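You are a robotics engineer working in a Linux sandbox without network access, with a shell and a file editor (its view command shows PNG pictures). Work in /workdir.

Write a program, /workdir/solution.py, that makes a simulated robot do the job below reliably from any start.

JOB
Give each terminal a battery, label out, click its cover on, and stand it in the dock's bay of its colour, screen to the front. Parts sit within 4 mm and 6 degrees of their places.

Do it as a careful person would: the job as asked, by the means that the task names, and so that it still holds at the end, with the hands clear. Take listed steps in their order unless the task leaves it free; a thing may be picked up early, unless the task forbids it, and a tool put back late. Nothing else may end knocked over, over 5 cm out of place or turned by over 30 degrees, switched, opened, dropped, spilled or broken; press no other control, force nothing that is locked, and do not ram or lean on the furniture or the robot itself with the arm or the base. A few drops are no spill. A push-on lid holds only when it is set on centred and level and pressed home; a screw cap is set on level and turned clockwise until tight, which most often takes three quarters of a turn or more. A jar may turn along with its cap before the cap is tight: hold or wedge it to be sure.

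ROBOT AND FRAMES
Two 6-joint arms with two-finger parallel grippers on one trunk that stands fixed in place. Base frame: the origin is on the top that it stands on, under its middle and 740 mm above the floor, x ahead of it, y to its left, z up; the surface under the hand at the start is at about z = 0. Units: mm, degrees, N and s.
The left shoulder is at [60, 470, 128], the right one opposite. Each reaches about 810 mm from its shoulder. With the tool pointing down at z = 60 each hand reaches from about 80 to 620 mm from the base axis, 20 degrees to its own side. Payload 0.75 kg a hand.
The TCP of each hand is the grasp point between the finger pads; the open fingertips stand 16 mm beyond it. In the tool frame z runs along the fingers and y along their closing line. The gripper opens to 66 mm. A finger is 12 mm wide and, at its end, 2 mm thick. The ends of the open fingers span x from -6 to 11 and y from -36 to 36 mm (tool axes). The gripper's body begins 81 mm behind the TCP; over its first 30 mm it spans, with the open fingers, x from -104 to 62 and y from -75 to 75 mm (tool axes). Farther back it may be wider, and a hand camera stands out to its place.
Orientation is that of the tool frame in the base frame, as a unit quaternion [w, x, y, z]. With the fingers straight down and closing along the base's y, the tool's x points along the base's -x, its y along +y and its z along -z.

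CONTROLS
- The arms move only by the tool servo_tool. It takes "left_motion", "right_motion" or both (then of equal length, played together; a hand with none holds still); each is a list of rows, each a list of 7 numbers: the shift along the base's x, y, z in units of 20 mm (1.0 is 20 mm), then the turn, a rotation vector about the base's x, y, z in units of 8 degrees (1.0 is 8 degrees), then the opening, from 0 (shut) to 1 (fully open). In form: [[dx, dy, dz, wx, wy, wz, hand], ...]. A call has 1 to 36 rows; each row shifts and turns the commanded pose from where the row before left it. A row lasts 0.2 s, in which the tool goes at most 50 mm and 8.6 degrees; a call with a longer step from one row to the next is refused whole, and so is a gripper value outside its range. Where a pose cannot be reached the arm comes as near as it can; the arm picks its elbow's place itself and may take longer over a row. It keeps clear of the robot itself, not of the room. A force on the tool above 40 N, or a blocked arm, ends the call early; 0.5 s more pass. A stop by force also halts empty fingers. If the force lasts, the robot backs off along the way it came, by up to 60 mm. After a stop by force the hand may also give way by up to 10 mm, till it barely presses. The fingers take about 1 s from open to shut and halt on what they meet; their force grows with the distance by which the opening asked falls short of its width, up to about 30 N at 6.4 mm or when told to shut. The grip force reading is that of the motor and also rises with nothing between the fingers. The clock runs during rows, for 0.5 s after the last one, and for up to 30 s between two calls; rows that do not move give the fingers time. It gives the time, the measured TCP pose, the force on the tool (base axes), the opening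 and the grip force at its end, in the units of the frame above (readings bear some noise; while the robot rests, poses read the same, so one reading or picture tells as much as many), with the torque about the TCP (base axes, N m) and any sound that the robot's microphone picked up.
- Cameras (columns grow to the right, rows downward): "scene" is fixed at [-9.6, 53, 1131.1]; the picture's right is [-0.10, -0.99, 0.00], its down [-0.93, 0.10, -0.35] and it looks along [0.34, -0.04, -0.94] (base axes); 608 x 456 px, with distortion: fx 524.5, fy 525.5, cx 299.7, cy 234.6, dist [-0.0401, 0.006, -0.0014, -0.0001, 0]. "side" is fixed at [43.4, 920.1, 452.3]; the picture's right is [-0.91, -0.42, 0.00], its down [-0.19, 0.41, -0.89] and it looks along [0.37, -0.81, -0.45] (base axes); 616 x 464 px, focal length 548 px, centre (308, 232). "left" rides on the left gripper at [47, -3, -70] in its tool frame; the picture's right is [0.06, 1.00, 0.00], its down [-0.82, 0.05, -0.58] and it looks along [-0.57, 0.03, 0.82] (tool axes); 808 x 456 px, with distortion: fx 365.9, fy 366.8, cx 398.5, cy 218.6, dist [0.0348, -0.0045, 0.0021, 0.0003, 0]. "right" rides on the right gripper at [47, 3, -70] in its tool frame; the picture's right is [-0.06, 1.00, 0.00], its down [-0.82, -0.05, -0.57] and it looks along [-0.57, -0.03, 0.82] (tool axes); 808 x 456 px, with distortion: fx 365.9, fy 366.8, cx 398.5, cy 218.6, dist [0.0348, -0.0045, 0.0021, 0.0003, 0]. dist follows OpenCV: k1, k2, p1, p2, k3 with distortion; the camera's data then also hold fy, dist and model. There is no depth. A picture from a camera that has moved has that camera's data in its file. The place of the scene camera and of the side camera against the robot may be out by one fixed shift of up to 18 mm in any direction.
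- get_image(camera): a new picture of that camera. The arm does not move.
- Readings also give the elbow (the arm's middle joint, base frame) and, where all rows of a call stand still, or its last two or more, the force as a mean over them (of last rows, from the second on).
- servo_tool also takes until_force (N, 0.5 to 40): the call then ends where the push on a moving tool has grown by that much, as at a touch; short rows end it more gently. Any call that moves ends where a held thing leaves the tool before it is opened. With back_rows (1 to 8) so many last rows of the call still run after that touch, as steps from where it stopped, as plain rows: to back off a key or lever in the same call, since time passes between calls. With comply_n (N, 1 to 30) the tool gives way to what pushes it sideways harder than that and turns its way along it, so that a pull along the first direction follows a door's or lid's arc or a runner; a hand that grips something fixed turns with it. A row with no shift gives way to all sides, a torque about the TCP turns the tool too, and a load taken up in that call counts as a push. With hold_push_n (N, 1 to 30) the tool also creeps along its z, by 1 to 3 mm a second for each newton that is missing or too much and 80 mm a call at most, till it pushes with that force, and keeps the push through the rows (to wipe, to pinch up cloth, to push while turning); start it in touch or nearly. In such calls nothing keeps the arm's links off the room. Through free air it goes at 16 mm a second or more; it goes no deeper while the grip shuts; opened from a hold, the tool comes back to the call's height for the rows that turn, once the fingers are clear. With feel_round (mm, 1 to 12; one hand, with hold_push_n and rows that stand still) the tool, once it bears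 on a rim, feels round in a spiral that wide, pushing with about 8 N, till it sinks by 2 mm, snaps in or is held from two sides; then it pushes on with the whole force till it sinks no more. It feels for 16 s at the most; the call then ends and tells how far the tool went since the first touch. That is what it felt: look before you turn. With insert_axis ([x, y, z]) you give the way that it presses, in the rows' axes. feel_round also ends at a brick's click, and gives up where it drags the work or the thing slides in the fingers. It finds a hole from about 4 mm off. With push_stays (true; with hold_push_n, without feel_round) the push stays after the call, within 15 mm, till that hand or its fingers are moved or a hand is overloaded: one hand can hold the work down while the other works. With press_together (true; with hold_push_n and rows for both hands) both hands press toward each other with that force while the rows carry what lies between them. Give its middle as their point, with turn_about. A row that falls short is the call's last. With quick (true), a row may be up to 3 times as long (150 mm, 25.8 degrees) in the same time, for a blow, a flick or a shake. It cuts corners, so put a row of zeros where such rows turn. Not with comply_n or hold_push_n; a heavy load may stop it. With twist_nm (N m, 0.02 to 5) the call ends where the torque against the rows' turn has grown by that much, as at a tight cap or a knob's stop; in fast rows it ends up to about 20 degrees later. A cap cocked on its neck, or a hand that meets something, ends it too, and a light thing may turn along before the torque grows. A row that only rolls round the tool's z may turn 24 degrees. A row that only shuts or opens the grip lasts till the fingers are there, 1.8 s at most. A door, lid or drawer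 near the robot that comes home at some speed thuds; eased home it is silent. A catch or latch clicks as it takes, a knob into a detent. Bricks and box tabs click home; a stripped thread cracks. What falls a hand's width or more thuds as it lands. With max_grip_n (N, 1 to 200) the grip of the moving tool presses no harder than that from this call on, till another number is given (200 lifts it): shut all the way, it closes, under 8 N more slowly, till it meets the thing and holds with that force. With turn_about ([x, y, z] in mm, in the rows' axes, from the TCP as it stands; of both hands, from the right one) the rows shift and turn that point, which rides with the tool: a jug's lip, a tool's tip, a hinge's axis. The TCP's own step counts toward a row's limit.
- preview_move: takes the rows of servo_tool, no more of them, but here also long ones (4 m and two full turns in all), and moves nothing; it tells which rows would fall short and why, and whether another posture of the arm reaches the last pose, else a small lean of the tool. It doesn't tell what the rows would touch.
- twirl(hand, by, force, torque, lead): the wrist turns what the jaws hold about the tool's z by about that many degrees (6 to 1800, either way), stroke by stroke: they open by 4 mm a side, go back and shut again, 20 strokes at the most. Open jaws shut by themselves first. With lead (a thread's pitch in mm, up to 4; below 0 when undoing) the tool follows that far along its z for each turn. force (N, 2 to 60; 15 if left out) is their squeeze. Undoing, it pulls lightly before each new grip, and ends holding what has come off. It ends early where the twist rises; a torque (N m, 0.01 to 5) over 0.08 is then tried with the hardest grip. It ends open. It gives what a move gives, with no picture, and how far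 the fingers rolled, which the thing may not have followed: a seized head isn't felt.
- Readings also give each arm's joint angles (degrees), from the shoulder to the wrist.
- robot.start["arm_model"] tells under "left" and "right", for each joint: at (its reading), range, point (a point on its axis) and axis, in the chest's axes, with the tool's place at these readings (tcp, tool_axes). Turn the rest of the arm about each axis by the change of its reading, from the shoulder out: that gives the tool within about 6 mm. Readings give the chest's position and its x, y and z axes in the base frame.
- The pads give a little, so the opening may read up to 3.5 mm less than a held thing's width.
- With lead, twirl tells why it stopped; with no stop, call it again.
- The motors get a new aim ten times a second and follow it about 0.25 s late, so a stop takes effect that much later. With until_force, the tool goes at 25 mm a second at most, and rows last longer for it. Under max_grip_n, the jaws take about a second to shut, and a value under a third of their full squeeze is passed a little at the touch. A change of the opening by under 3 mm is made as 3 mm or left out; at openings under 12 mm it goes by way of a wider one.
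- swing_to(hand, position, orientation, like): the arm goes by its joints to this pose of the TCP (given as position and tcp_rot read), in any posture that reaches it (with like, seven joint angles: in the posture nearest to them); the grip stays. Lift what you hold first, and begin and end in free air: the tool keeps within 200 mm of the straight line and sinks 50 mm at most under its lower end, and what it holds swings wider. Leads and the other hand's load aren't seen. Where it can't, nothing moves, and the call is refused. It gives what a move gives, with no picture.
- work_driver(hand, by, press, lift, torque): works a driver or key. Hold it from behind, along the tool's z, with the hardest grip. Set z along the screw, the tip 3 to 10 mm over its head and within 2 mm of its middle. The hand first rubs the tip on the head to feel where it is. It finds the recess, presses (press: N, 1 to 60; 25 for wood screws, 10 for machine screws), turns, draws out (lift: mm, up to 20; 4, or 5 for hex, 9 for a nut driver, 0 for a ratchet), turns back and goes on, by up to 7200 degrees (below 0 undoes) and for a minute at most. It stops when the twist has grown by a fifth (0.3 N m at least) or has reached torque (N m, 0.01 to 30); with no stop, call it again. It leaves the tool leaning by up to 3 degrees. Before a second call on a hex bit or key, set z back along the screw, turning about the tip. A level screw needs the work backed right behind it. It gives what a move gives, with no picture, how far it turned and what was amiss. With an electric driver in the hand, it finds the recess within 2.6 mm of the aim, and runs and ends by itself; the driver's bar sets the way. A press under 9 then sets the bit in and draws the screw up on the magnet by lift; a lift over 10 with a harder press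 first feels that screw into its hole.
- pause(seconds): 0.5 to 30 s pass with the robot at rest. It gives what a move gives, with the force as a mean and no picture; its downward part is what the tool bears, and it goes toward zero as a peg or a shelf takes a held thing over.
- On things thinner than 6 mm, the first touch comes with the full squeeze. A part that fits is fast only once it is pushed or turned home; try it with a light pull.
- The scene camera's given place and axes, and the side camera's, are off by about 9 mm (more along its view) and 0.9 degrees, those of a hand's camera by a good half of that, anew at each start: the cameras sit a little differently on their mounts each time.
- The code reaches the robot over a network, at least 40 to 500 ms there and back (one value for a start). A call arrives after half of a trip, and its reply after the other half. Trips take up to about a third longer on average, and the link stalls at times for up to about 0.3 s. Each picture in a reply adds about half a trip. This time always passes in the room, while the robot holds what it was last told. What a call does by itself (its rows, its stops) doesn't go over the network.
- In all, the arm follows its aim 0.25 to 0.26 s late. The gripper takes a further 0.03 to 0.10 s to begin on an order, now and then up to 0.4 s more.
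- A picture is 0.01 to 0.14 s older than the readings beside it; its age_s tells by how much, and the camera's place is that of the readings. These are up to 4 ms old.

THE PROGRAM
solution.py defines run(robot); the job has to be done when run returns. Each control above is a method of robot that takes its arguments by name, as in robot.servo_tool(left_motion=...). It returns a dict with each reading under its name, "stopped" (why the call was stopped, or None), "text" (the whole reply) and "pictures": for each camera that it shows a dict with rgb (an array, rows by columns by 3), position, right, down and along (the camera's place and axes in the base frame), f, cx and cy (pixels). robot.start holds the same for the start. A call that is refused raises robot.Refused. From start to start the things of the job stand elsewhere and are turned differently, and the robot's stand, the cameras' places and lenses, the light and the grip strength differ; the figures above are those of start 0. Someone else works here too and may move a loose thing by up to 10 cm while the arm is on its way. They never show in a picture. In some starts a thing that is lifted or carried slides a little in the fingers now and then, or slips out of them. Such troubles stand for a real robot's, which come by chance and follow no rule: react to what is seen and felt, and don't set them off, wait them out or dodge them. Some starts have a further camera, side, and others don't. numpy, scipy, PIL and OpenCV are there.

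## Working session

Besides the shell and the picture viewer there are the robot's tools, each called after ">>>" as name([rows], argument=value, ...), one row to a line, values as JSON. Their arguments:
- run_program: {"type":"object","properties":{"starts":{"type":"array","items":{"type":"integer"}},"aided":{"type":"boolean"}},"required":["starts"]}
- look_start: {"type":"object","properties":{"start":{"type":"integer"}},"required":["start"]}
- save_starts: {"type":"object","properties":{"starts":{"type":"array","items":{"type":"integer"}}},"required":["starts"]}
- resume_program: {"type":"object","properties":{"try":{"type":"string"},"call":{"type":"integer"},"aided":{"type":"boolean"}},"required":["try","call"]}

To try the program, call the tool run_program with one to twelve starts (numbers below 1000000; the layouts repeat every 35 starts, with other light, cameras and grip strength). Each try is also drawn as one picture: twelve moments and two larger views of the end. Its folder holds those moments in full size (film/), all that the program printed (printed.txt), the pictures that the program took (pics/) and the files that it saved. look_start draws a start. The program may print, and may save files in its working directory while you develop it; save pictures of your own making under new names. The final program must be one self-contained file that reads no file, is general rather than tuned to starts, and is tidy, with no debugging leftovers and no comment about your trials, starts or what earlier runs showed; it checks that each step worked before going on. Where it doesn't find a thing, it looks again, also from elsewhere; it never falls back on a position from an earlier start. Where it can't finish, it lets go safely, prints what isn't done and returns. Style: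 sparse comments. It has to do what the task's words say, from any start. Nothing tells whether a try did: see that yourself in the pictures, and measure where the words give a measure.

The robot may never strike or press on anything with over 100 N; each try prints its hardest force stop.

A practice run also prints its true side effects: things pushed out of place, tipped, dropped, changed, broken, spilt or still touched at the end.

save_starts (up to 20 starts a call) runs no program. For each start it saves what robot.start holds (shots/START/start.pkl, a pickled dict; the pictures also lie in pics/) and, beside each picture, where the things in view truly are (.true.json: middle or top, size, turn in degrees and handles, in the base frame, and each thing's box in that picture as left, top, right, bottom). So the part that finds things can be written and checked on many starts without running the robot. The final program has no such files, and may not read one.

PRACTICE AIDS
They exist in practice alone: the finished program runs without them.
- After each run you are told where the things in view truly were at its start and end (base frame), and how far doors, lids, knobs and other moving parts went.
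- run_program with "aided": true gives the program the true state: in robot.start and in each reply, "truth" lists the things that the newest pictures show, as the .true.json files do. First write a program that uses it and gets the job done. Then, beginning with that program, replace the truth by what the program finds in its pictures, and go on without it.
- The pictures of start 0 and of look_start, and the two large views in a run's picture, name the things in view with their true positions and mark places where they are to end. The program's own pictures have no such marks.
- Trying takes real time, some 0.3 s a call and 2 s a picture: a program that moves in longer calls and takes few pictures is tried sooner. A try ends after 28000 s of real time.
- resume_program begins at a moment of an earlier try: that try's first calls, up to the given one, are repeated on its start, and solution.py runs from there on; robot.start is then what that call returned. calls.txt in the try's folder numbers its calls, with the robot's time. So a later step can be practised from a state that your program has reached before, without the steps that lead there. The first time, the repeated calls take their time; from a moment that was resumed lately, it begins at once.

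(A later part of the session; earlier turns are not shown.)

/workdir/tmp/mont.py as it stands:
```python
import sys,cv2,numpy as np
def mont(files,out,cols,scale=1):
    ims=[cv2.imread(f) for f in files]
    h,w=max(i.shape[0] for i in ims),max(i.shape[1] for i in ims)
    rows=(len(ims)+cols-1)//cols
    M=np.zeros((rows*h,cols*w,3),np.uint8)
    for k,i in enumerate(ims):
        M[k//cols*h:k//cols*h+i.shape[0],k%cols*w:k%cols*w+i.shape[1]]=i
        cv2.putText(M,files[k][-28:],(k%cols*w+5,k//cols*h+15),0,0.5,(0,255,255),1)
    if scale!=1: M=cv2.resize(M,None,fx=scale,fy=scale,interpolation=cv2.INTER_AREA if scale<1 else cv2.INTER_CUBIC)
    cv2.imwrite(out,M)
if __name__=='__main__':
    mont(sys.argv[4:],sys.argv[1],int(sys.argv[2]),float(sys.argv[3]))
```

View /workdir/tmp/m0.png

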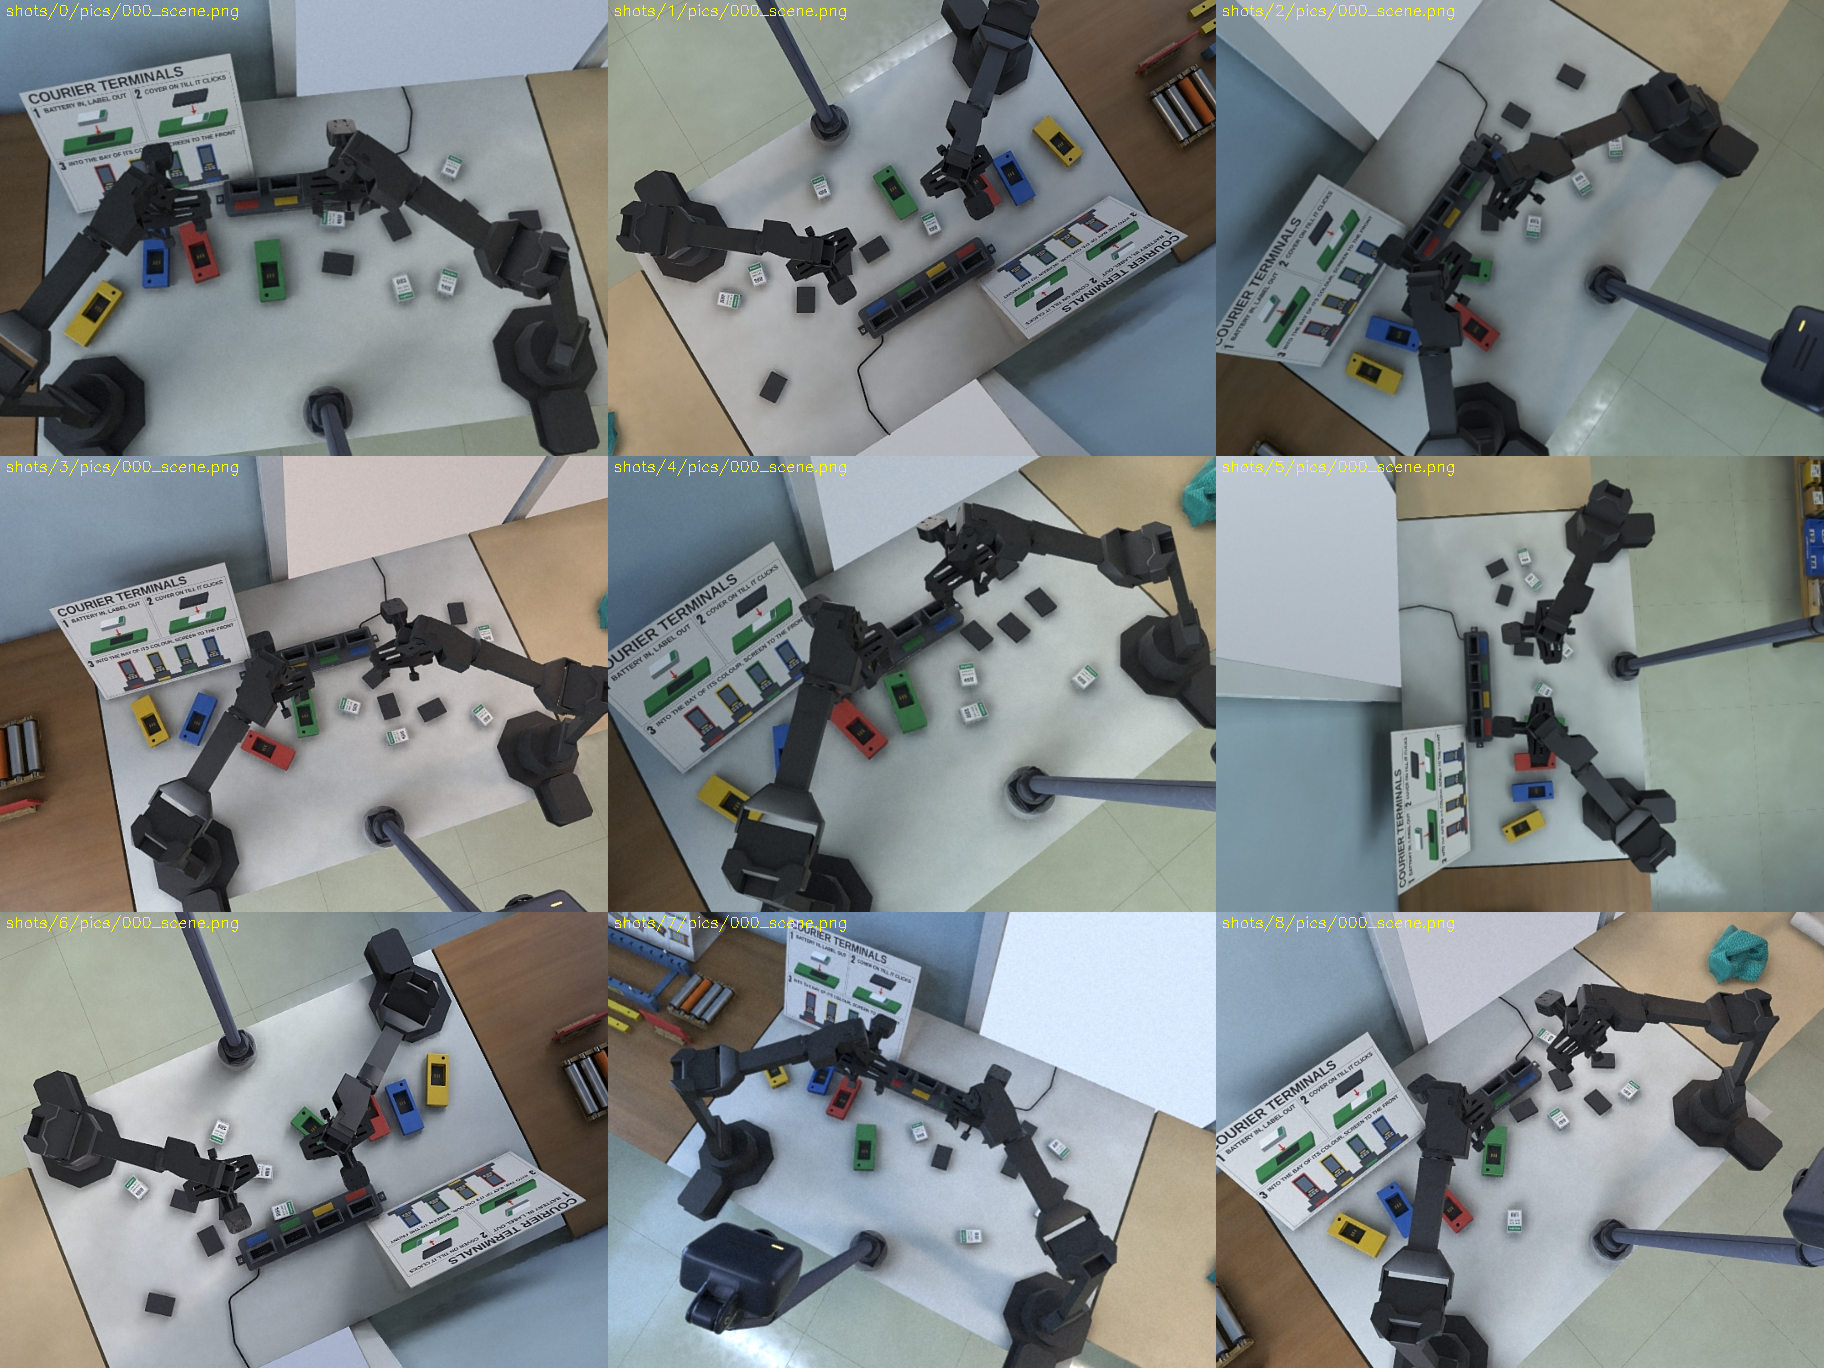

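View /workdir/tmp/m1.png

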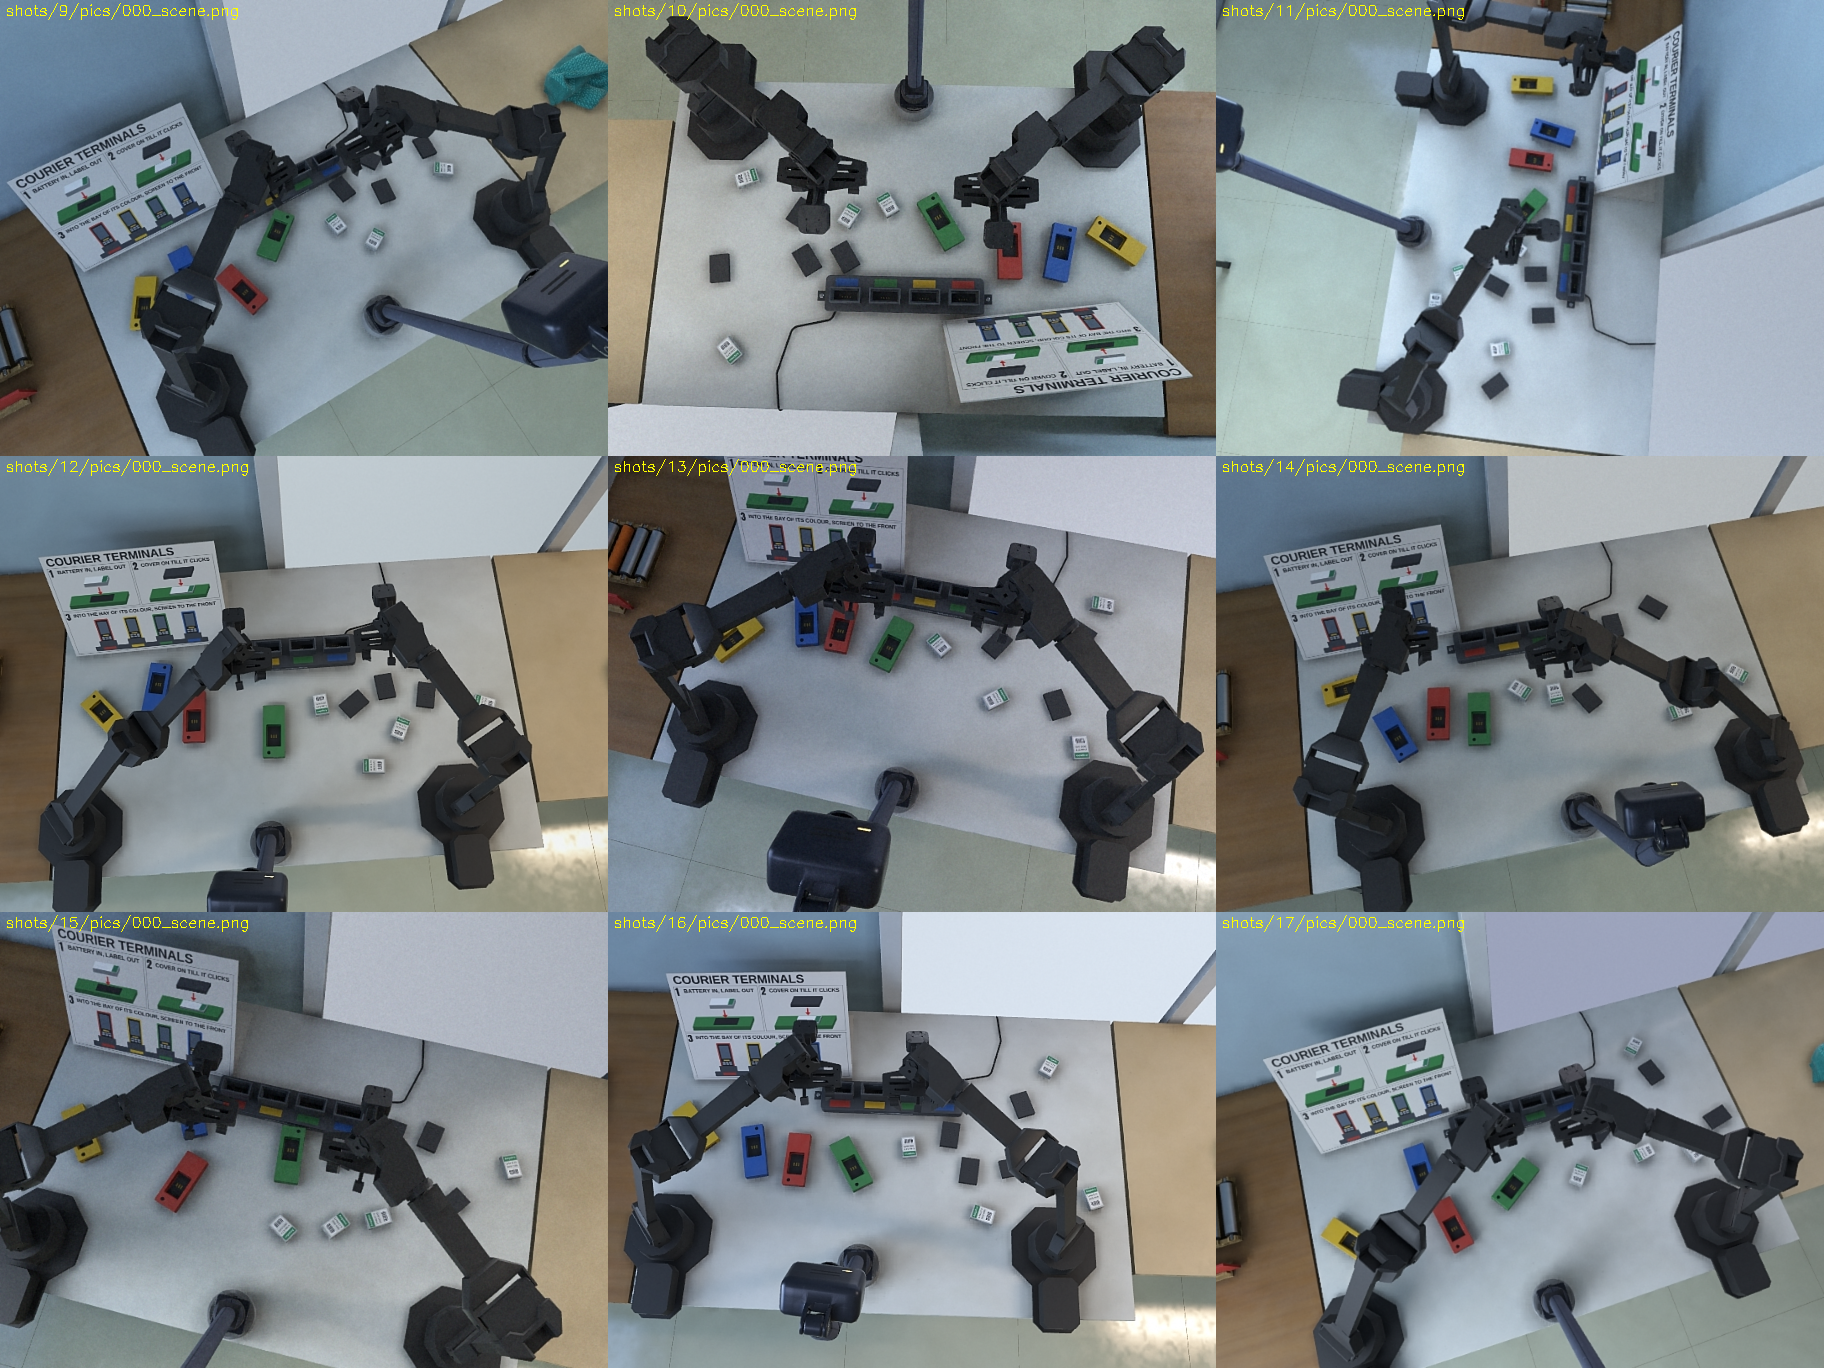

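```bash
cd /workdir; python3 tmp/mont.py tmp/m0.png 3 0.8 $(for i in 22 33 31 34 23 28 21 30 29; do echo shots/$i/pics/000_scene.png; done)
python3 tmp/mont.py tmp/m1.png 2 1 $(for i in 0 10 22; do echo shots/$i/pics/000_left.png shots/$i/pics/000_right.png; done)
```

```text
(no output)
```

View /workdir/tmp/m0.png

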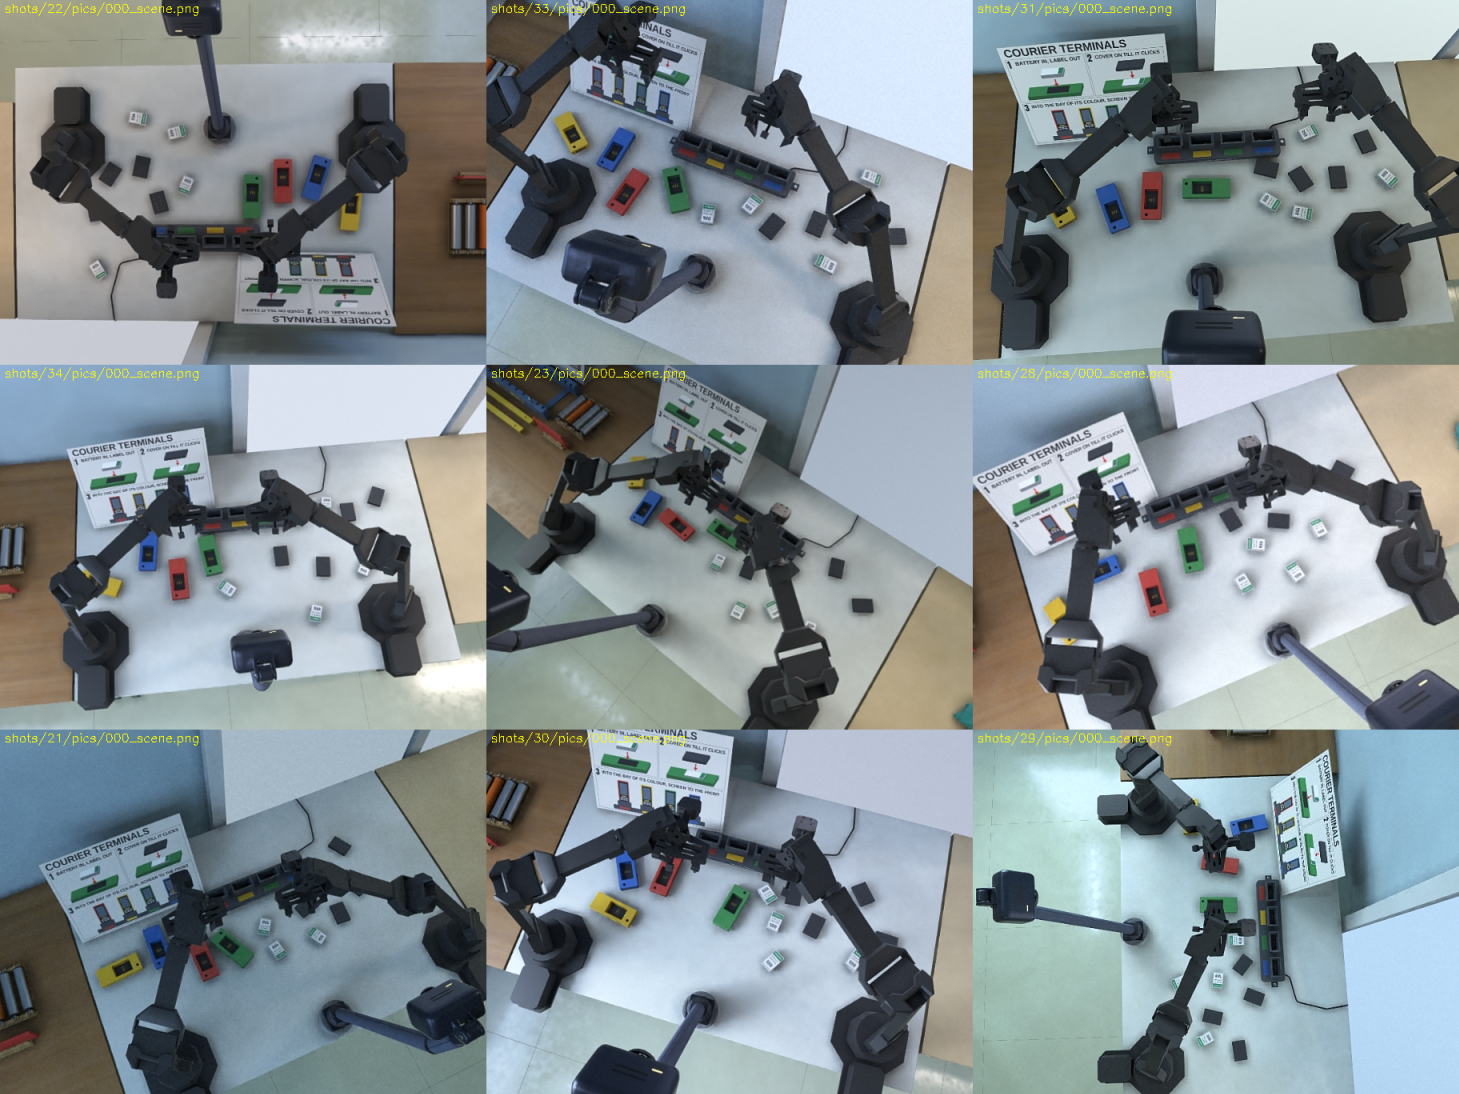

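View /workdir/tmp/m1.png

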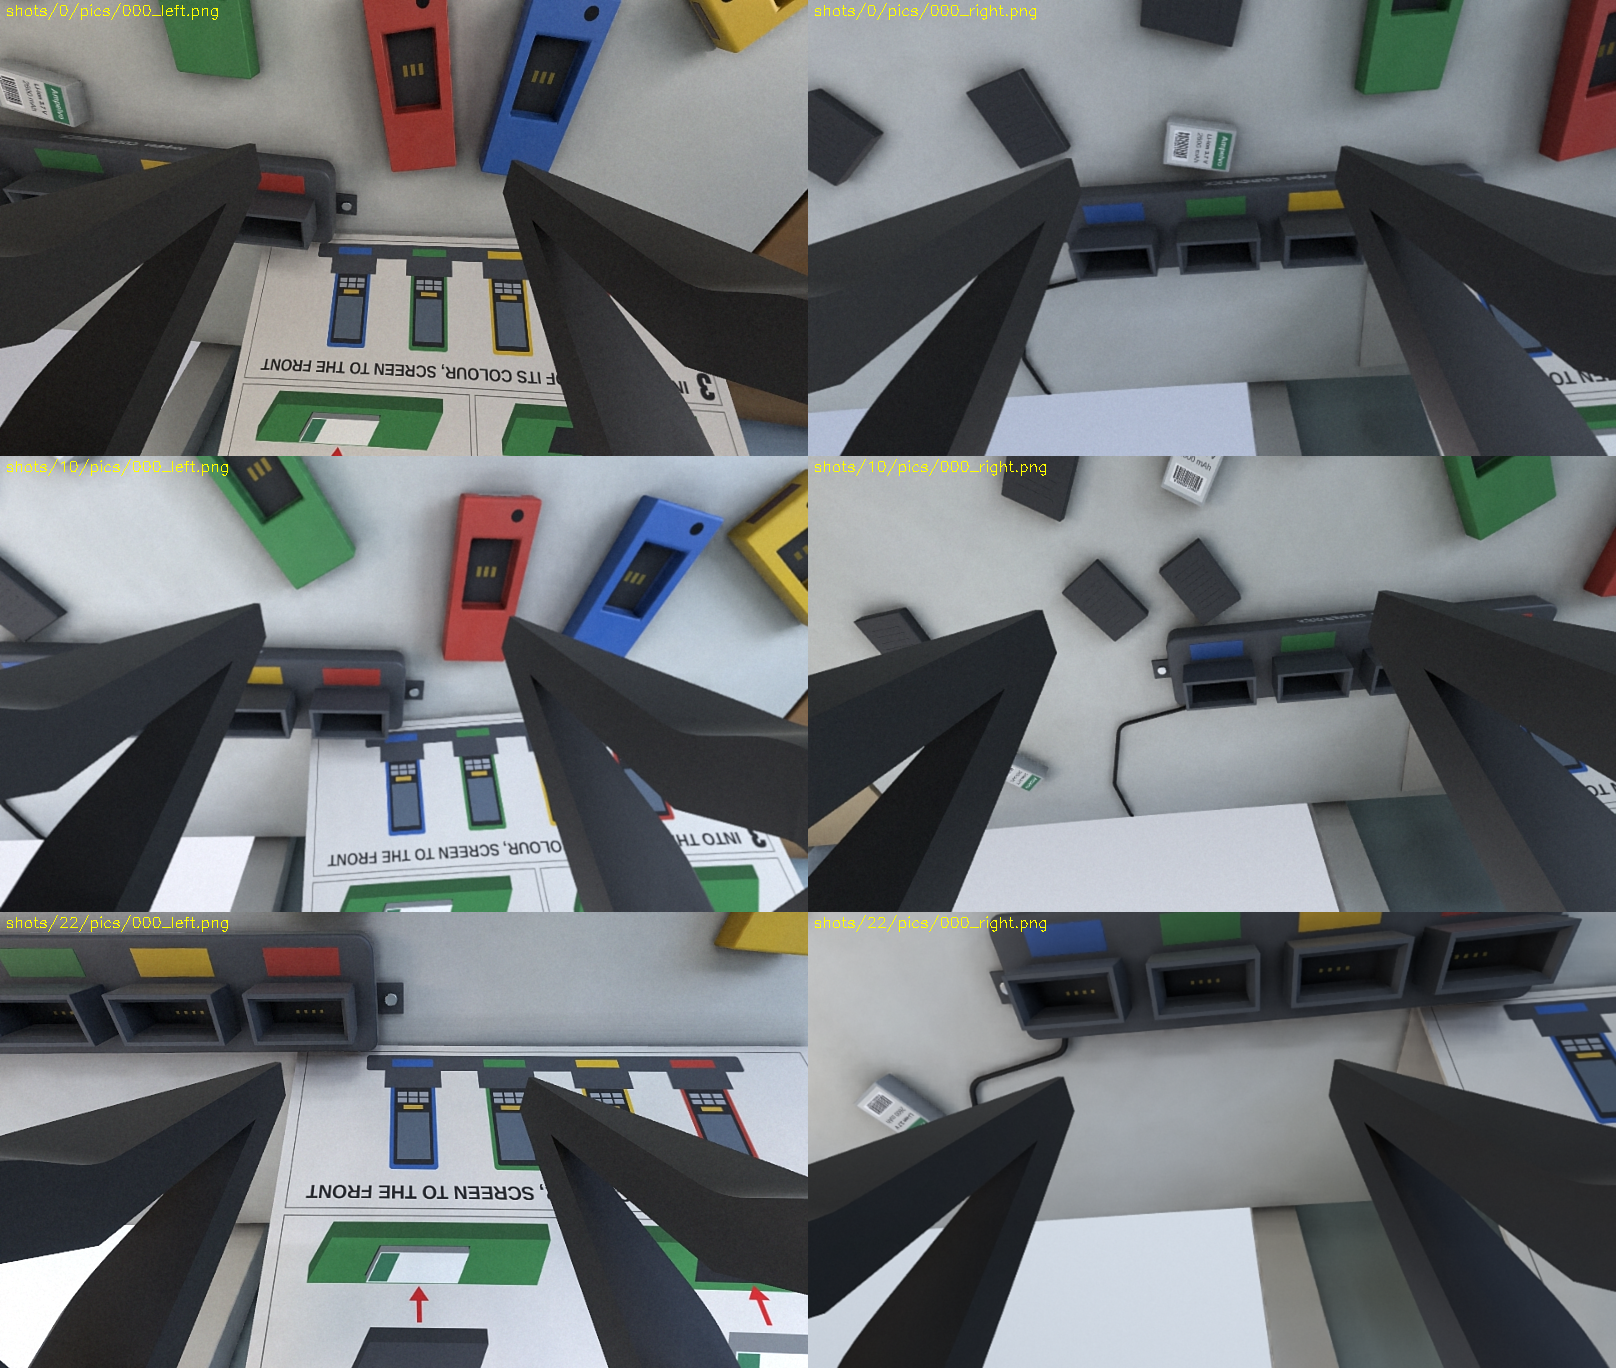

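```bash
cd /workdir; cat > solution.py <<'E'
import numpy as np, time, json
def run(robot):
    print(robot.start.keys())
    print(json.dumps(robot.start.get('truth'),default=str)[:5000])
    print([a for a in dir(robot) if not a.startswith('_')])
    t=time.time()
    r=robot.servo_tool(left_motion=[[-1,0,-1,0,0,0,1]]*4,right_motion=[[-1.5,0,-1,0,0,0,1]]*4)
    print(time.time()-t, r.keys(), r['pictures'].keys()); print(r['text'])
    t=time.time()
    r=robot.get_image(camera='left')
    print(time.time()-t, r.keys(), r['pictures'].keys()); print(r['text'])
    r=robot.get_image(camera='right')
    print(json.dumps(r.get('truth'),default=str)[:5000])
    r=robot.pause(seconds=0.5)
    print(r['text'])
    r=robot.preview_move(left_motion=[[10,-20,0,0,0,0,1]])
    print(r)
E
```

```text
(no output)
```

>>> run_program(starts=[0], aided=true)

```text
start 0: the program ran to its end; ended at 3 s after 5 calls; force stops 0; side effects: none; picture: runs/004_start0/film.png
truly, at the start (base frame, mm): red terminal middle [371.0, 238.0, 11.0], turned 103.0 degrees; battery pack middle [509.0, -364.0, 9.0], turned -123.0 degrees; yellow terminal middle [257.0, 470.0, 11.0], turned -127.0 degrees; battery pack middle [411.0, -68.0, 9.0], turned -12.0 degrees; green terminal middle [309.0, 86.0, 11.0], turned 90.0 degrees; battery pack middle [235.0, -196.0, 9.0], turned 98.0 degrees; blue terminal middle [368.0, 333.0, 11.0], turned 88.0 degrees; battery pack middle [237.0, -296.0, 9.0], turned -116.0 degrees; battery cover middle [308.0, -65.0, 6.0], turned -15.0 degrees; battery cover middle [384.0, -209.0, 6.0], turned -73.0 degrees; battery cover middle [390.0, -364.0, 6.0], turned 37.0 degrees; battery cover middle [359.0, -505.0, 6.0], turned 178.0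 degrees; terminal leaflet middle [614.0, 317.0, 133.0], turned -84.0 degrees
truly, at the end (base frame, mm): red terminal middle [371.0, 238.0, 11.0], turned 103.0 degrees; battery pack middle [509.0, -364.0, 9.0], turned -123.0 degrees; yellow terminal middle [257.0, 470.0, 11.0], turned -127.0 degrees; battery pack middle [411.0, -68.0, 9.0], turned -12.0 degrees; green terminal middle [309.0, 86.0, 11.0], turned 90.0 degrees; battery pack middle [235.0, -196.0, 9.0], turned 98.0 degrees; blue terminal middle [368.0, 333.0, 11.0], turned 88.0 degrees; battery pack middle [237.0, -296.0, 9.0], turned -116.0 degrees; battery cover middle [308.0, -65.0, 6.0], turned -15.0 degrees; battery cover middle [384.0, -209.0, 6.0], turned -73.0 degrees; battery cover middle [390.0, -364.0, 6.0], turned 37.0 degrees; battery cover middle [359.0, -505.0, 6.0], turned 178.0 degrees; terminal leaflet middle [614.0, 317.0, 133.0], turned -84.0 degrees
: [5.4, 11.7, 2.0]
right_mean force: [5.09, 11.6, 1.37]
right_torque: [-0.11, 0.1, 0.1]
right_finger_gap: 65.9
right_grip_force: 0.1
right_joint angles: [67.8, 18.0, 0.0, 81.4, 0.0, 82.3, 67.0]
right_elbow: [116.1, -332.0, 395.0]
chest position: [0.3, 0.0, 127.9]
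chest axes: [[1.0, 0.0, 0.0], [0.0, 1.0, 0.0], [0.0, 0.0, 1.0]]
{'stopped': None, 'text': 'left hand would fall short: row 1 (row 1: the arm is stretched; short by 191.0 mm and 0.0 degrees; no clear posture reaches the last pose from here)', 'left hand would fall short': 'row 1 (row 1: the arm is stretched; short by 191.0 mm and 0.0 degrees; no clear posture reaches the last pose from here)', 'truth': [{'name': 'red terminal', 'centre': [371.0, 238.0, 11.0], 'size': [56.0, 136.0, 21.0], 'yaw': 103.0, 'tilt': 0, 'foot_top_z': [0.0, 21.0]}, {'name': 'battery pack', 'centre': [509.0, -364.0, 9.0], 'size': [36.0, 56.0, 18.0], 'yaw': -123.0, 'tilt': 0, 'foot_top_z': [0.0, 18.0]}, {'name': 'yellow terminal', 'centre': [257.0, 470.0, 11.0], 'size': [56.0, 136.0, 21.0], 'yaw': -127.0, 'tilt': 0, 'foot_top_z': [0.0, 21.0]}, {'name': 'battery pack', 'centre': [411.0, -68.0, 9.0], 'size': [36.0, 56.0, 18.0], 'yaw': -12.0, 'tilt': 0, 'foot_top_z': [0.0, 18.0]}, {'name': 'green terminal', 'centre': [309.0, 86.0, 11.0], 'size': [56.0, 136.0, 21.0], 'yaw': 90.0, 'tilt': 0, 'foot_top_z': [0.0, 21.0]}, {'name': 'battery pack', 'centre': [235.0, -196.0, 9.0], 'size': [36.0, 56.0, 18.0], 'yaw': 98.0, 'tilt': 0, 'foot_top_z': [0.0, 18.0]}, {'name': 'blue terminal', 'centre': [368.0, 333.0, 11.0], 'size': [56.0, 136.0, 21.0], 'yaw': 88.0, 'tilt': 0, 'foot_top_z': [0.0, 21.0]}, {'name': 'battery pack', 'centre': [237.0, -296.0, 9.0], 'size': [36.0, 56.0, 18.0], 'yaw': -116.0, 'tilt': 0, 'foot_top_z': [0.0, 18.0]}, {'name': 'battery cover', 'centre': [308.0, -65.0, 6.0], 'size': [46.0, 67.0, 12.0], 'yaw': -15.0, 'tilt': 0, 'foot_top_z': [0.0, 12.0]}, {'name': 'battery cover', 'centre': [384.0, -209.0, 6.0], 'size': [46.0, 67.0, 12.0], 'yaw': -73.0, 'tilt': 0, 'foot_top_z': [0.0, 12.0]}, {'name':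 'battery cover', 'centre': [390.0, -364.0, 6.0], 'size': [46.0, 67.0, 12.0], 'yaw': 37.0, 'tilt': 0, 'foot_top_z': [0.0, 12.0]}, {'name': 'battery cover', 'centre': [359.0, -505.0, 6.0], 'size': [46.0, 67.0, 12.0], 'yaw': 178.0, 'tilt': 0, 'foot_top_z': [0.0, 12.0]}, {'name': 'terminal leaflet', 'centre': [614.0, 317.0, 133.0], 'size': [420.0, 193.0, 265.0], 'yaw': -84.0, 'tilt': 0, 'foot_top_z': [0.0, 265.0]}], 'pictures': {}}
```

```bash
cd /workdir; ls -R runs/004_start0 | head -50; cat runs/004_start0/calls.txt; cut -c1-700 runs/004_start0/printed.txt | head -70
```

```text
runs/004_start0:
calls.txt
film
film.png
pics
printed.txt
solution.py

runs/004_start0/film:
00_0s.png
01_0s.png
02_0s.png
03_0s.png
04_0s.png
05_0s.png
06_3s.png
07_3s.png
08_3s.png
09_3s.png
10_3s.png
11_3s.png

runs/004_start0/pics:
000_left.json
000_left.png
000_right.json
000_right.png
000_scene.json
000_scene.png
000_side.json
000_side.png
002_left.json
002_left.png
003_right.json
003_right.png
1 1.4 s servo_tool
2 1.5 s get_image
3 1.6 s get_image
4 2.7 s pause
5 2.8 s preview_move
dict_keys(['stopped', 'text', 'time_s', 'left_position', 'left_tcp_rot', 'left_contact_force', 'left_torque', 'left_finger_gap', 'left_grip_force', 'left_joint angles', 'left_elbow', 'right_position', 'right_tcp_rot', 'right_contact_force', 'right_torque', 'right_finger_gap', 'right_grip_force', 'right_joint angles', 'right_elbow', 'chest position', 'chest axes', 'truth', 'pictures', 'arm_model'])
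[{"name": "red terminal", "centre": [371.0, 238.0, 11.0], "size": [56.0, 136.0, 21.0], "yaw": 103.0, "tilt": 0, "foot_top_z": [0.0, 21.0]}, {"name": "battery pack", "centre": [509.0, -364.0, 9.0], "size": [36.0, 56.0, 18.0], "yaw": -123.0, "tilt": 0, "foot_top_z": [0.0, 18.0]}, {"name": "yellow terminal", "centre": [257.0, 470.0, 11.0], "size": [56.0, 136.0, 21.0], "yaw": -127.0, "tilt": 0, "foot_top_z": [0.0, 21.0]}, {"name": "battery pack", "centre": [411.0, -68.0, 9.0], "size": [36.0, 56.0, 18.0], "yaw": -12.0, "tilt": 0, "foot_top_z": [0.0, 18.0]}, {"name": "green terminal", "centre": [309.0, 86.0, 11.0], "size": [56.0, 136.0, 21.0], "yaw": 90.0, "tilt": 0, "foot_top_z": [0.0, 21.0]}, {"
['Refused', 'start']
1.5417733192443848 dict_keys(['stopped', 'text', 'time_s', 'left_position', 'left_tcp_rot', 'left_contact_force', 'left_torque', 'left_finger_gap', 'left_grip_force', 'left_joint angles', 'left_elbow', 'right_position', 'right_tcp_rot', 'right_contact_force', 'right_torque', 'right_finger_gap', 'right_grip_force', 'right_joint angles', 'right_elbow', "left joints allow a turn about the tool's z of", "right joints allow a turn about the tool's z of", 'chest position', 'chest axes', 'truth', 'pictures']) dict_keys([])
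time_s: 1.4
left_position: [263.0, 241.7, 153.4]
left_tcp_rot: [-0.008, 0.002, 1.0, 0.01]
left_contact_force: [7.2, -5.4, 0.0]
left_torque: [0.05, 0.07, -0.05]
left_finger_gap: 65.9
left_grip_force: 0.0
left_joint angles: [48.5, -7.2, 0.0, 112.7, -0.1, 76.0, 48.3]
left_elbow: [74.2, 454.1, 433.0]
right_position: [226.1, -62.8, 146.9]
right_tcp_rot: [-0.005, -0.007, 1.0, -0.014]
right_contact_force: [3.8, 10.9, 0.6]
right_torque: [-0.08, 0.1, 0.1]
right_finger_gap: 65.9
right_grip_force: 0.0
right_joint angles: [67.8, 18.1, 0.0, 81.2, 0.0, 82.5, 66.9]
right_elbow: [117.0, -330.9, 395.0]
left joints allow a turn about the tool's z of: [220.0, -120.0]
right joints allow a turn about the tool's z of: [100.0, -240.0]
chest position: [0.3, 0.0, 127.9]
chest axes: [[1.0, 0.0, 0.0], [0.0, 1.0, 0.0], [0.0, 0.0, 1.0]]
1.2743897438049316 dict_keys(['stopped', 'text', 'taken', 'truth', 'pictures']) dict_keys(['left'])
taken
[{"name": "red terminal", "centre": [371.0, 238.0, 11.0], "size": [56.0, 136.0, 21.0], "yaw": 103.0, "tilt": 0, "foot_top_z": [0.0, 21.0]}, {"name": "battery pack", "centre": [509.0, -364.0, 9.0], "size": [36.0, 56.0, 18.0], "yaw": -123.0, "tilt": 0, "foot_top_z": [0.0, 18.0]}, {"name": "yellow terminal", "centre": [257.0, 470.0, 11.0], "size": [56.0, 136.0, 21.0], "yaw": -127.0, "tilt": 0, "foot_top_z": [0.0, 21.0]}, {"name": "battery pack", "centre": [411.0, -68.0, 9.0], "size": [36.0, 56.0, 18.0], "yaw": -12.0, "tilt": 0, "foot_top_z": [0.0, 18.0]}, {"name": "green terminal", "centre": [309.0, 86.0, 11.0], "size": [56.0, 136.0, 21.0], "yaw": 90.0, "tilt": 0, "foot_top_z": [0.0, 21.0]}, {"
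time_s: 2.7
left_position: [262.2, 241.9, 152.7]
left_tcp_rot: [-0.007, 0.001, 1.0, 0.01]
left_contact_force: [6.4, -5.7, 1.2]
left_mean force: [6.65, -5.56, 1.44]
left_torque: [0.11, 0.07, -0.08]
left_finger_gap: 65.9
left_grip_force: 0.0
left_joint angles: [48.5, -7.3, 0.0, 112.9, -0.1, 75.8, 48.3]
left_elbow: [74.2, 454.1, 433.0]
right_position: [226.0, -63.2, 146.5]
right_tcp_rot: [-0.005, -0.007, 1.0, -0.013]
right_contact_force: [5.4, 11.7, 2.0]
right_mean force: [5.09, 11.6, 1.37]
right_torque: [-0.11, 0.1, 0.1]
right_finger_gap: 65.9
right_grip_force: 0.1
right_joint angles: [67.8, 18.0, 0.0, 81.4, 0.0, 82.3, 67.0]
right_elbow: [116.1, -332.0, 395.0]
chest position: [0.3, 0.0, 127.9]
chest axes: [[1.0, 0.0, 0.0], [0.0, 1.0, 0.0], [0.0, 0.0, 1.0]]
{'stopped': None, 'text': 'left hand would fall short: row 1 (row 1: the arm is stretched; short by 191.0 mm and 0.0 degrees; no clear posture reaches the last pose from here)', 'left hand would fall short': 'row 1 (row 1: the arm is stretched; short by 191.0 mm and 0.0 degrees; no clear posture reaches the last pose from here)', 'truth': [{'name': 'red terminal', 'centre': [371.0, 238.0, 11.0], 'size': [56.0, 136.0, 21.0], 'yaw': 103.0, 'tilt': 0, 'foot_top_z': [0.0, 21.0]}, {'name': 'battery pack', 'centre': [509.0, -364.0, 9.0], 'size': [36.0, 56.0, 18.0], 'yaw': -123.0, 'tilt': 0, 'foot_top_z': [0.0, 18.0]}, {'name': 'yellow terminal', 'centre': [257.0, 470.0, 11.0], 'size': [56.0, 136.0
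```

View /workdir/runs/004_start0/film.png

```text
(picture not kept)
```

```bash
cd /workdir; python3 - <<'E'
import pickle,numpy as np
np.set_printoptions(precision=1,suppress=True,linewidth=200)
from scipy.spatial.transform import Rotation as Ro
for s in range(35):
    d=pickle.load(open(f'shots/{s}/start.pkl','rb'))
    o=[]
    for h in('left','right'):
        p=d['pictures'][h];q=d[h+'_tcp_rot'];R=Ro.from_quat(q[1:]+q[:1]).as_matrix()
        c=R.T@(p['position']-np.array(d[h+'_position']))
        o.append(f"{np.array(d[h+'_position'])} c{c} a{np.round(R.T@p['along']*100)} f{p['f']:.0f} {p['rgb'].shape[:2]} k{p.get('dist',[0])[0]:.2f}")
    sc=d['pictures']['scene']
    if s<12 or s in(22,33):print(s,d['arm_model']['left']['point'][1],d['chest position'][2],*o,'S',sc['position'],sc['f'],sc['rgb'].shape[:2],'side' in d['pictures'])
E
python3 -c "import cv2,scipy,numpy;print(cv2.__version__,scipy.__version__,numpy.__version__)"; which gcc g++ cc; python3 -c "import torch" ; python3 -c "import matplotlib"; python3 -c "import sklearn"; python3 -c "import numba"
```

```text
0 [60.0, 470.0, 0.0] 127.9 [341.9 240.5 231.4] c[ 46.3  -3.4 -69.4] a[-57.   4.  82.] f366 (456, 808) k0.03 [346.4 -62.4 229.3] c[ 46.6   3.4 -69.6] a[-57.  -3.  82.] f366 (456, 808) k0.03 S [  -9.6   53.  1131.1] 524.5 (456, 608) True
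1 [60.0, 470.0, 0.0] 128.1 [316.1 158.7 269.6] c[ 48.1  -3.4 -69.4] a[-57.   3.  82.] f366 (456, 808) k0.03 [ 307.2 -173.9  231.1] c[ 46.8   2.4 -69.6] a[-57.  -4.  82.] f366 (456, 808) k0.03 S [ 466.8  -66.7 1558.7] 597.3 (456, 608) True
2 [60.0, 470.0, 0.0] 128.0 [293.  199.2 286.5] c[ 46.4  -2.5 -69.4] a[-57.   3.  82.] f366 (456, 808) k0.03 [285.3 -28.5 228.6] c[ 47.5   3.4 -69.5] a[-57.  -3.  82.] f366 (456, 808) k0.03 S [ 172.3  118.1 1173. ] 446.6 (456, 608) True
3 [60.0, 470.0, 0.0] 127.9 [313.4 163.9 262.3] c[ 47.6  -2.1 -69.6] a[-57.   3.  82.] f366 (456, 808) k0.03 [ 331.  -119.5  229.6] c[ 47.7   2.4 -69.7] a[-57.  -3.  82.] f366 (456, 808) k0.03 S [  49.   199.5 1168.8] 437.3 (456, 608) True
4 [60.0, 470.0, 0.0] 128.1 [298.4 189.6 261.7] c[ 47.1  -3.3 -69.3] a[-58.   4.  82.] f366 (456, 808) k0.03 [345.2 -67.  228.5] c[ 46.4   3.5 -69.6] a[-58.  -3.  82.] f366 (456, 808) k0.03 S [ -47.2  340.1 1082.3] 528.5 (456, 608) True
5 [60.0, 470.0, 0.0] 128.0 [307.9 173.9 268.4] c[ 47.3  -3.5 -69.3] a[-57.   4.  82.] f366 (456, 808) k0.03 [278.9 -67.9 262.3] c[ 46.3   2.7 -69.7] a[-58.  -3.  82.] f366 (456, 808) k0.03 S [ 373.5  122.8 1145.4] 329.9 (456, 608) True
6 [60.0, 470.0, 0.0] 127.8 [338.4 101.1 252.7] c[ 47.5  -2.  -69.5] a[-57.   3.  82.] f366 (456, 808) k0.03 [ 322.6 -143.2  251.5] c[ 48.1   2.8 -69.7] a[-57.  -4.  82.] f366 (456, 808) k0.03 S [ 456.9  -37.6 1541.2] 597.3 (456, 608) True
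7 [60.0, 470.0, 0.0] 127.9 [315.  160.3 257.1] c[ 46.8  -2.3 -69.7] a[-57.   4.  82.] f366 (456, 808) k0.03 [ 332.6 -115.4  229.9] c[ 48.1   3.2 -69.4] a[-58.  -3.  82.] f366 (456, 808) k0.03 S [ -82.5 -154.5 1116.4] 415.8 (456, 608) True
8 [60.0, 470.0, 0.0] 128.0 [317.3 155.9 278.3] c[ 46.9  -2.3 -69.9] a[-57.   4.  82.] f366 (456, 808) k0.03 [ 319.4 -149.7  269.8] c[ 47.6   3.3 -69.6] a[-58.  -3.  82.] f366 (456, 808) k0.03 S [   9.1  312.8 1063.4] 440.1 (456, 608) True
9 [60.0, 470.0, 0.0] 127.9 [325.2 138.  229.9] c[ 47.3  -2.1 -69.6] a[-57.   4.  82.] f366 (456, 808) k0.03 [275.  -85.7 273.5] c[ 48.    2.6 -69.7] a[-57.  -3.  82.] f366 (456, 808) k0.03 S [ -61.8  263.2 1105.2] 432.2 (456, 608) True
10 [60.0, 470.0, 0.0] 128.1 [319.  152.4 230.2] c[ 47.7  -2.3 -69.5] a[-57.   3.  82.] f366 (456, 808) k0.03 [ 316.7 -156.   283.6] c[ 47.7   2.5 -69.7] a[-57.  -4.  82.] f366 (456, 808) k0.03 S [ 586.5   -6.2 1170.6] 493.1 (456, 608) True
11 [60.0, 470.0, 0.0] 128.1 [429.9 410.7 252.6] c[ 46.9  -3.4 -69.9] a[-57.   4.  82.] f366 (456, 808) k0.03 [287.6 -14.  228.5] c[ 46.7   3.2 -69.3] a[-57.  -3.  82.] f366 (456, 808) k0.03 S [ 336.8 -169.5 1180.5] 388.0 (456, 608) True
22 [60.0, 470.0, 0.0] 127.9 [321.6 146.2 230.5] c[ 48.3  -2.6 -69.3] a[-57.   3.  82.] f366 (456, 808) k0.03 [ 334.3 -108.3  230.1] c[ 47.2   1.7 -69.7] a[-57.  -3.  82.] f366 (456, 808) k0.03 S [ 173.9   99.4 1508.7] 597.3 (456, 608) True
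33 [60.0, 470.0, 0.0] 128.1 [313.3 278.8 338.5] c[ 46.4  -3.2 -70. ] a[-57.   4.  82.] f366 (456, 808) k0.03 [347.7 -50.9 228.8] c[ 47.1   3.3 -69.6] a[-57.  -3.  82.] f366 (456, 808) k0.03 S [-155.4 -136.3 1139.8] 531.2 (456, 608) True
4.12.0 1.16.1 2.3.5which: no gcc in (/usr/local/sbin:/usr/local/bin:/usr/sbin:/usr/bin:/sbin:/bin)
which: no g++ in (/usr/local/sbin:/usr/local/bin:/usr/sbin:/usr/bin:/sbin:/bin)
which: no cc in (/usr/local/sbin:/usr/local/bin:/usr/sbin:/usr/bin:/sbin:/bin)
Traceback (most recent call last):
  File "<string>", line 1, in <module>
    import torch
ModuleNotFoundError: No module named 'torch'
Traceback (most recent call last):
  File "<string>", line 1, in <module>
    import matplotlib
ModuleNotFoundError: No module named 'matplotlib'
Traceback (most recent call last):
  File "<string>", line 1, in <module>
    import sklearn
ModuleNotFoundError: No module named 'sklearn'
Traceback (most recent call last):
  File "<string>", line 1, in <module>
    import numba
ModuleNotFoundError: No module named 'numba'
```

```bash
cd /workdir; mkdir -p dev; cat > dev/x0.py <<'E'
import numpy as np, time, pickle
from scipy.spatial.transform import Rotation as Ro
np.set_printoptions(precision=1,suppress=True,linewidth=200)
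def rotv(v): return Ro.from_rotvec(np.radians(v)).as_matrix()
def logr(R): return np.degrees(Ro.from_matrix(R).as_rotvec())
def pose(R,p):
    T=np.eye(4);T[:3,:3]=R;T[:3,3]=p;return T
DOWN=np.diag([-1.,1,-1])
def down(p,yaw=0,pitch=0): return pose(rotv([0,0,yaw])@rotv([0,-pitch,0])@DOWN,p)
class Rig:
    def __init__(s,robot):
        s.r=robot; s.last=robot.start; s.log=[]; s.grip={'left':1,'right':1}
        s.cmd={h:s.T(h) for h in('left','right')}
    def T(s,h):
        q=s.last[h+'_tcp_rot'];return pose(Ro.from_quat(list(q[1:])+[q[0]]).as_matrix(),s.last[h+'_position'])
    def keep(s,kind,arg,r):
        s.log.append((kind,arg,{k:v for k,v in r.items() if k!='text'}))
    def servo(s,**k):
        r=s.r.servo_tool(**k); s.last=r; s.keep('servo',k,r)
        if r['stopped']: print('stopped',r['stopped'])
        return r
    def go(s,h,T,g=None,hold=1,v=40,base=None,**k):
        if g is not None: s.grip[h]=g
        A=s.T(h) if base is None else base
        d=T[:3,3]-A[:3,3]; w=logr(T[:3,:3]@A[:3,:3].T)
        n=int(max(1,np.ceil(np.linalg.norm(d)/v),np.ceil(np.linalg.norm(w)/8)))
        rows=[list(d/n/20)+list(w/n/8)+[s.grip[h]]]*n+[[0]*6+[s.grip[h]]]*hold
        s.cmd[h]=T
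        return s.servo(**{h+'_motion':rows},**k)
    def err(s,h,T):
        A=s.T(h);return np.r_[A[:3,3]-T[:3,3],logr(A[:3,:3]@T[:3,:3].T)]
    def pic(s,c):
        r=s.r.get_image(camera=c); s.keep('pic',c,r); return r['pictures'][c]
    def save(s): pickle.dump((s.r.start,s.log),open('log.pkl','wb'))
E
cat dev/x0.py > solution.py; cat >> solution.py <<'E'
def run(robot):
    g=Rig(robot)
    T0=g.T('right')
    for k in range(6):
        r=g.servo(right_motion=[[0,0,0,0,0,0,1]]); print('still',g.err('right',T0))
    for k in range(6):
        r=g.servo(right_motion=[[-0.05,0,0,0,0,0,1]]); print('1mm',g.err('right',T0),r['right_contact_force'])
    for k in range(4):
        r=g.servo(right_motion=[[1,0,0,0,0,0,1]]);r=g.servo(right_motion=[[-1,0,0,0,0,0,1]]); print('back/forth',g.err('right',T0),r['right_contact_force'])
    def see(h,T):
        g.go(h,T,hold=3); print(h,g.err(h,T),g.last[h+'_joint angles']); g.pic(h)
    see('right',down([235,-196,100],0,0))
    see('right',down([235,-196,45],0,0))
    see('right',down([308,-65,100],0,0))
    see('right',down([308,-65,40],0,0))
    see('right',down([290,-105,60],60,20))
    see('right',down([330,-150,150],0,0))
    see('right',down([450,-100,110],0,30))
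    see('right',down([470,-100,110],0,10))
    see('right',down([300,-250,200],0,0))
    see('left',down([371,238,100],0,0))
    see('left',down([371,238,50],0,0))
    see('left',down([371,238,80],-77,0))
    see('left',down([400,300,200],0,60))
    see('left',down([350,300,250],0,80))
    g.pic('scene')
    g.save()
E
```

```text
(no output)
```

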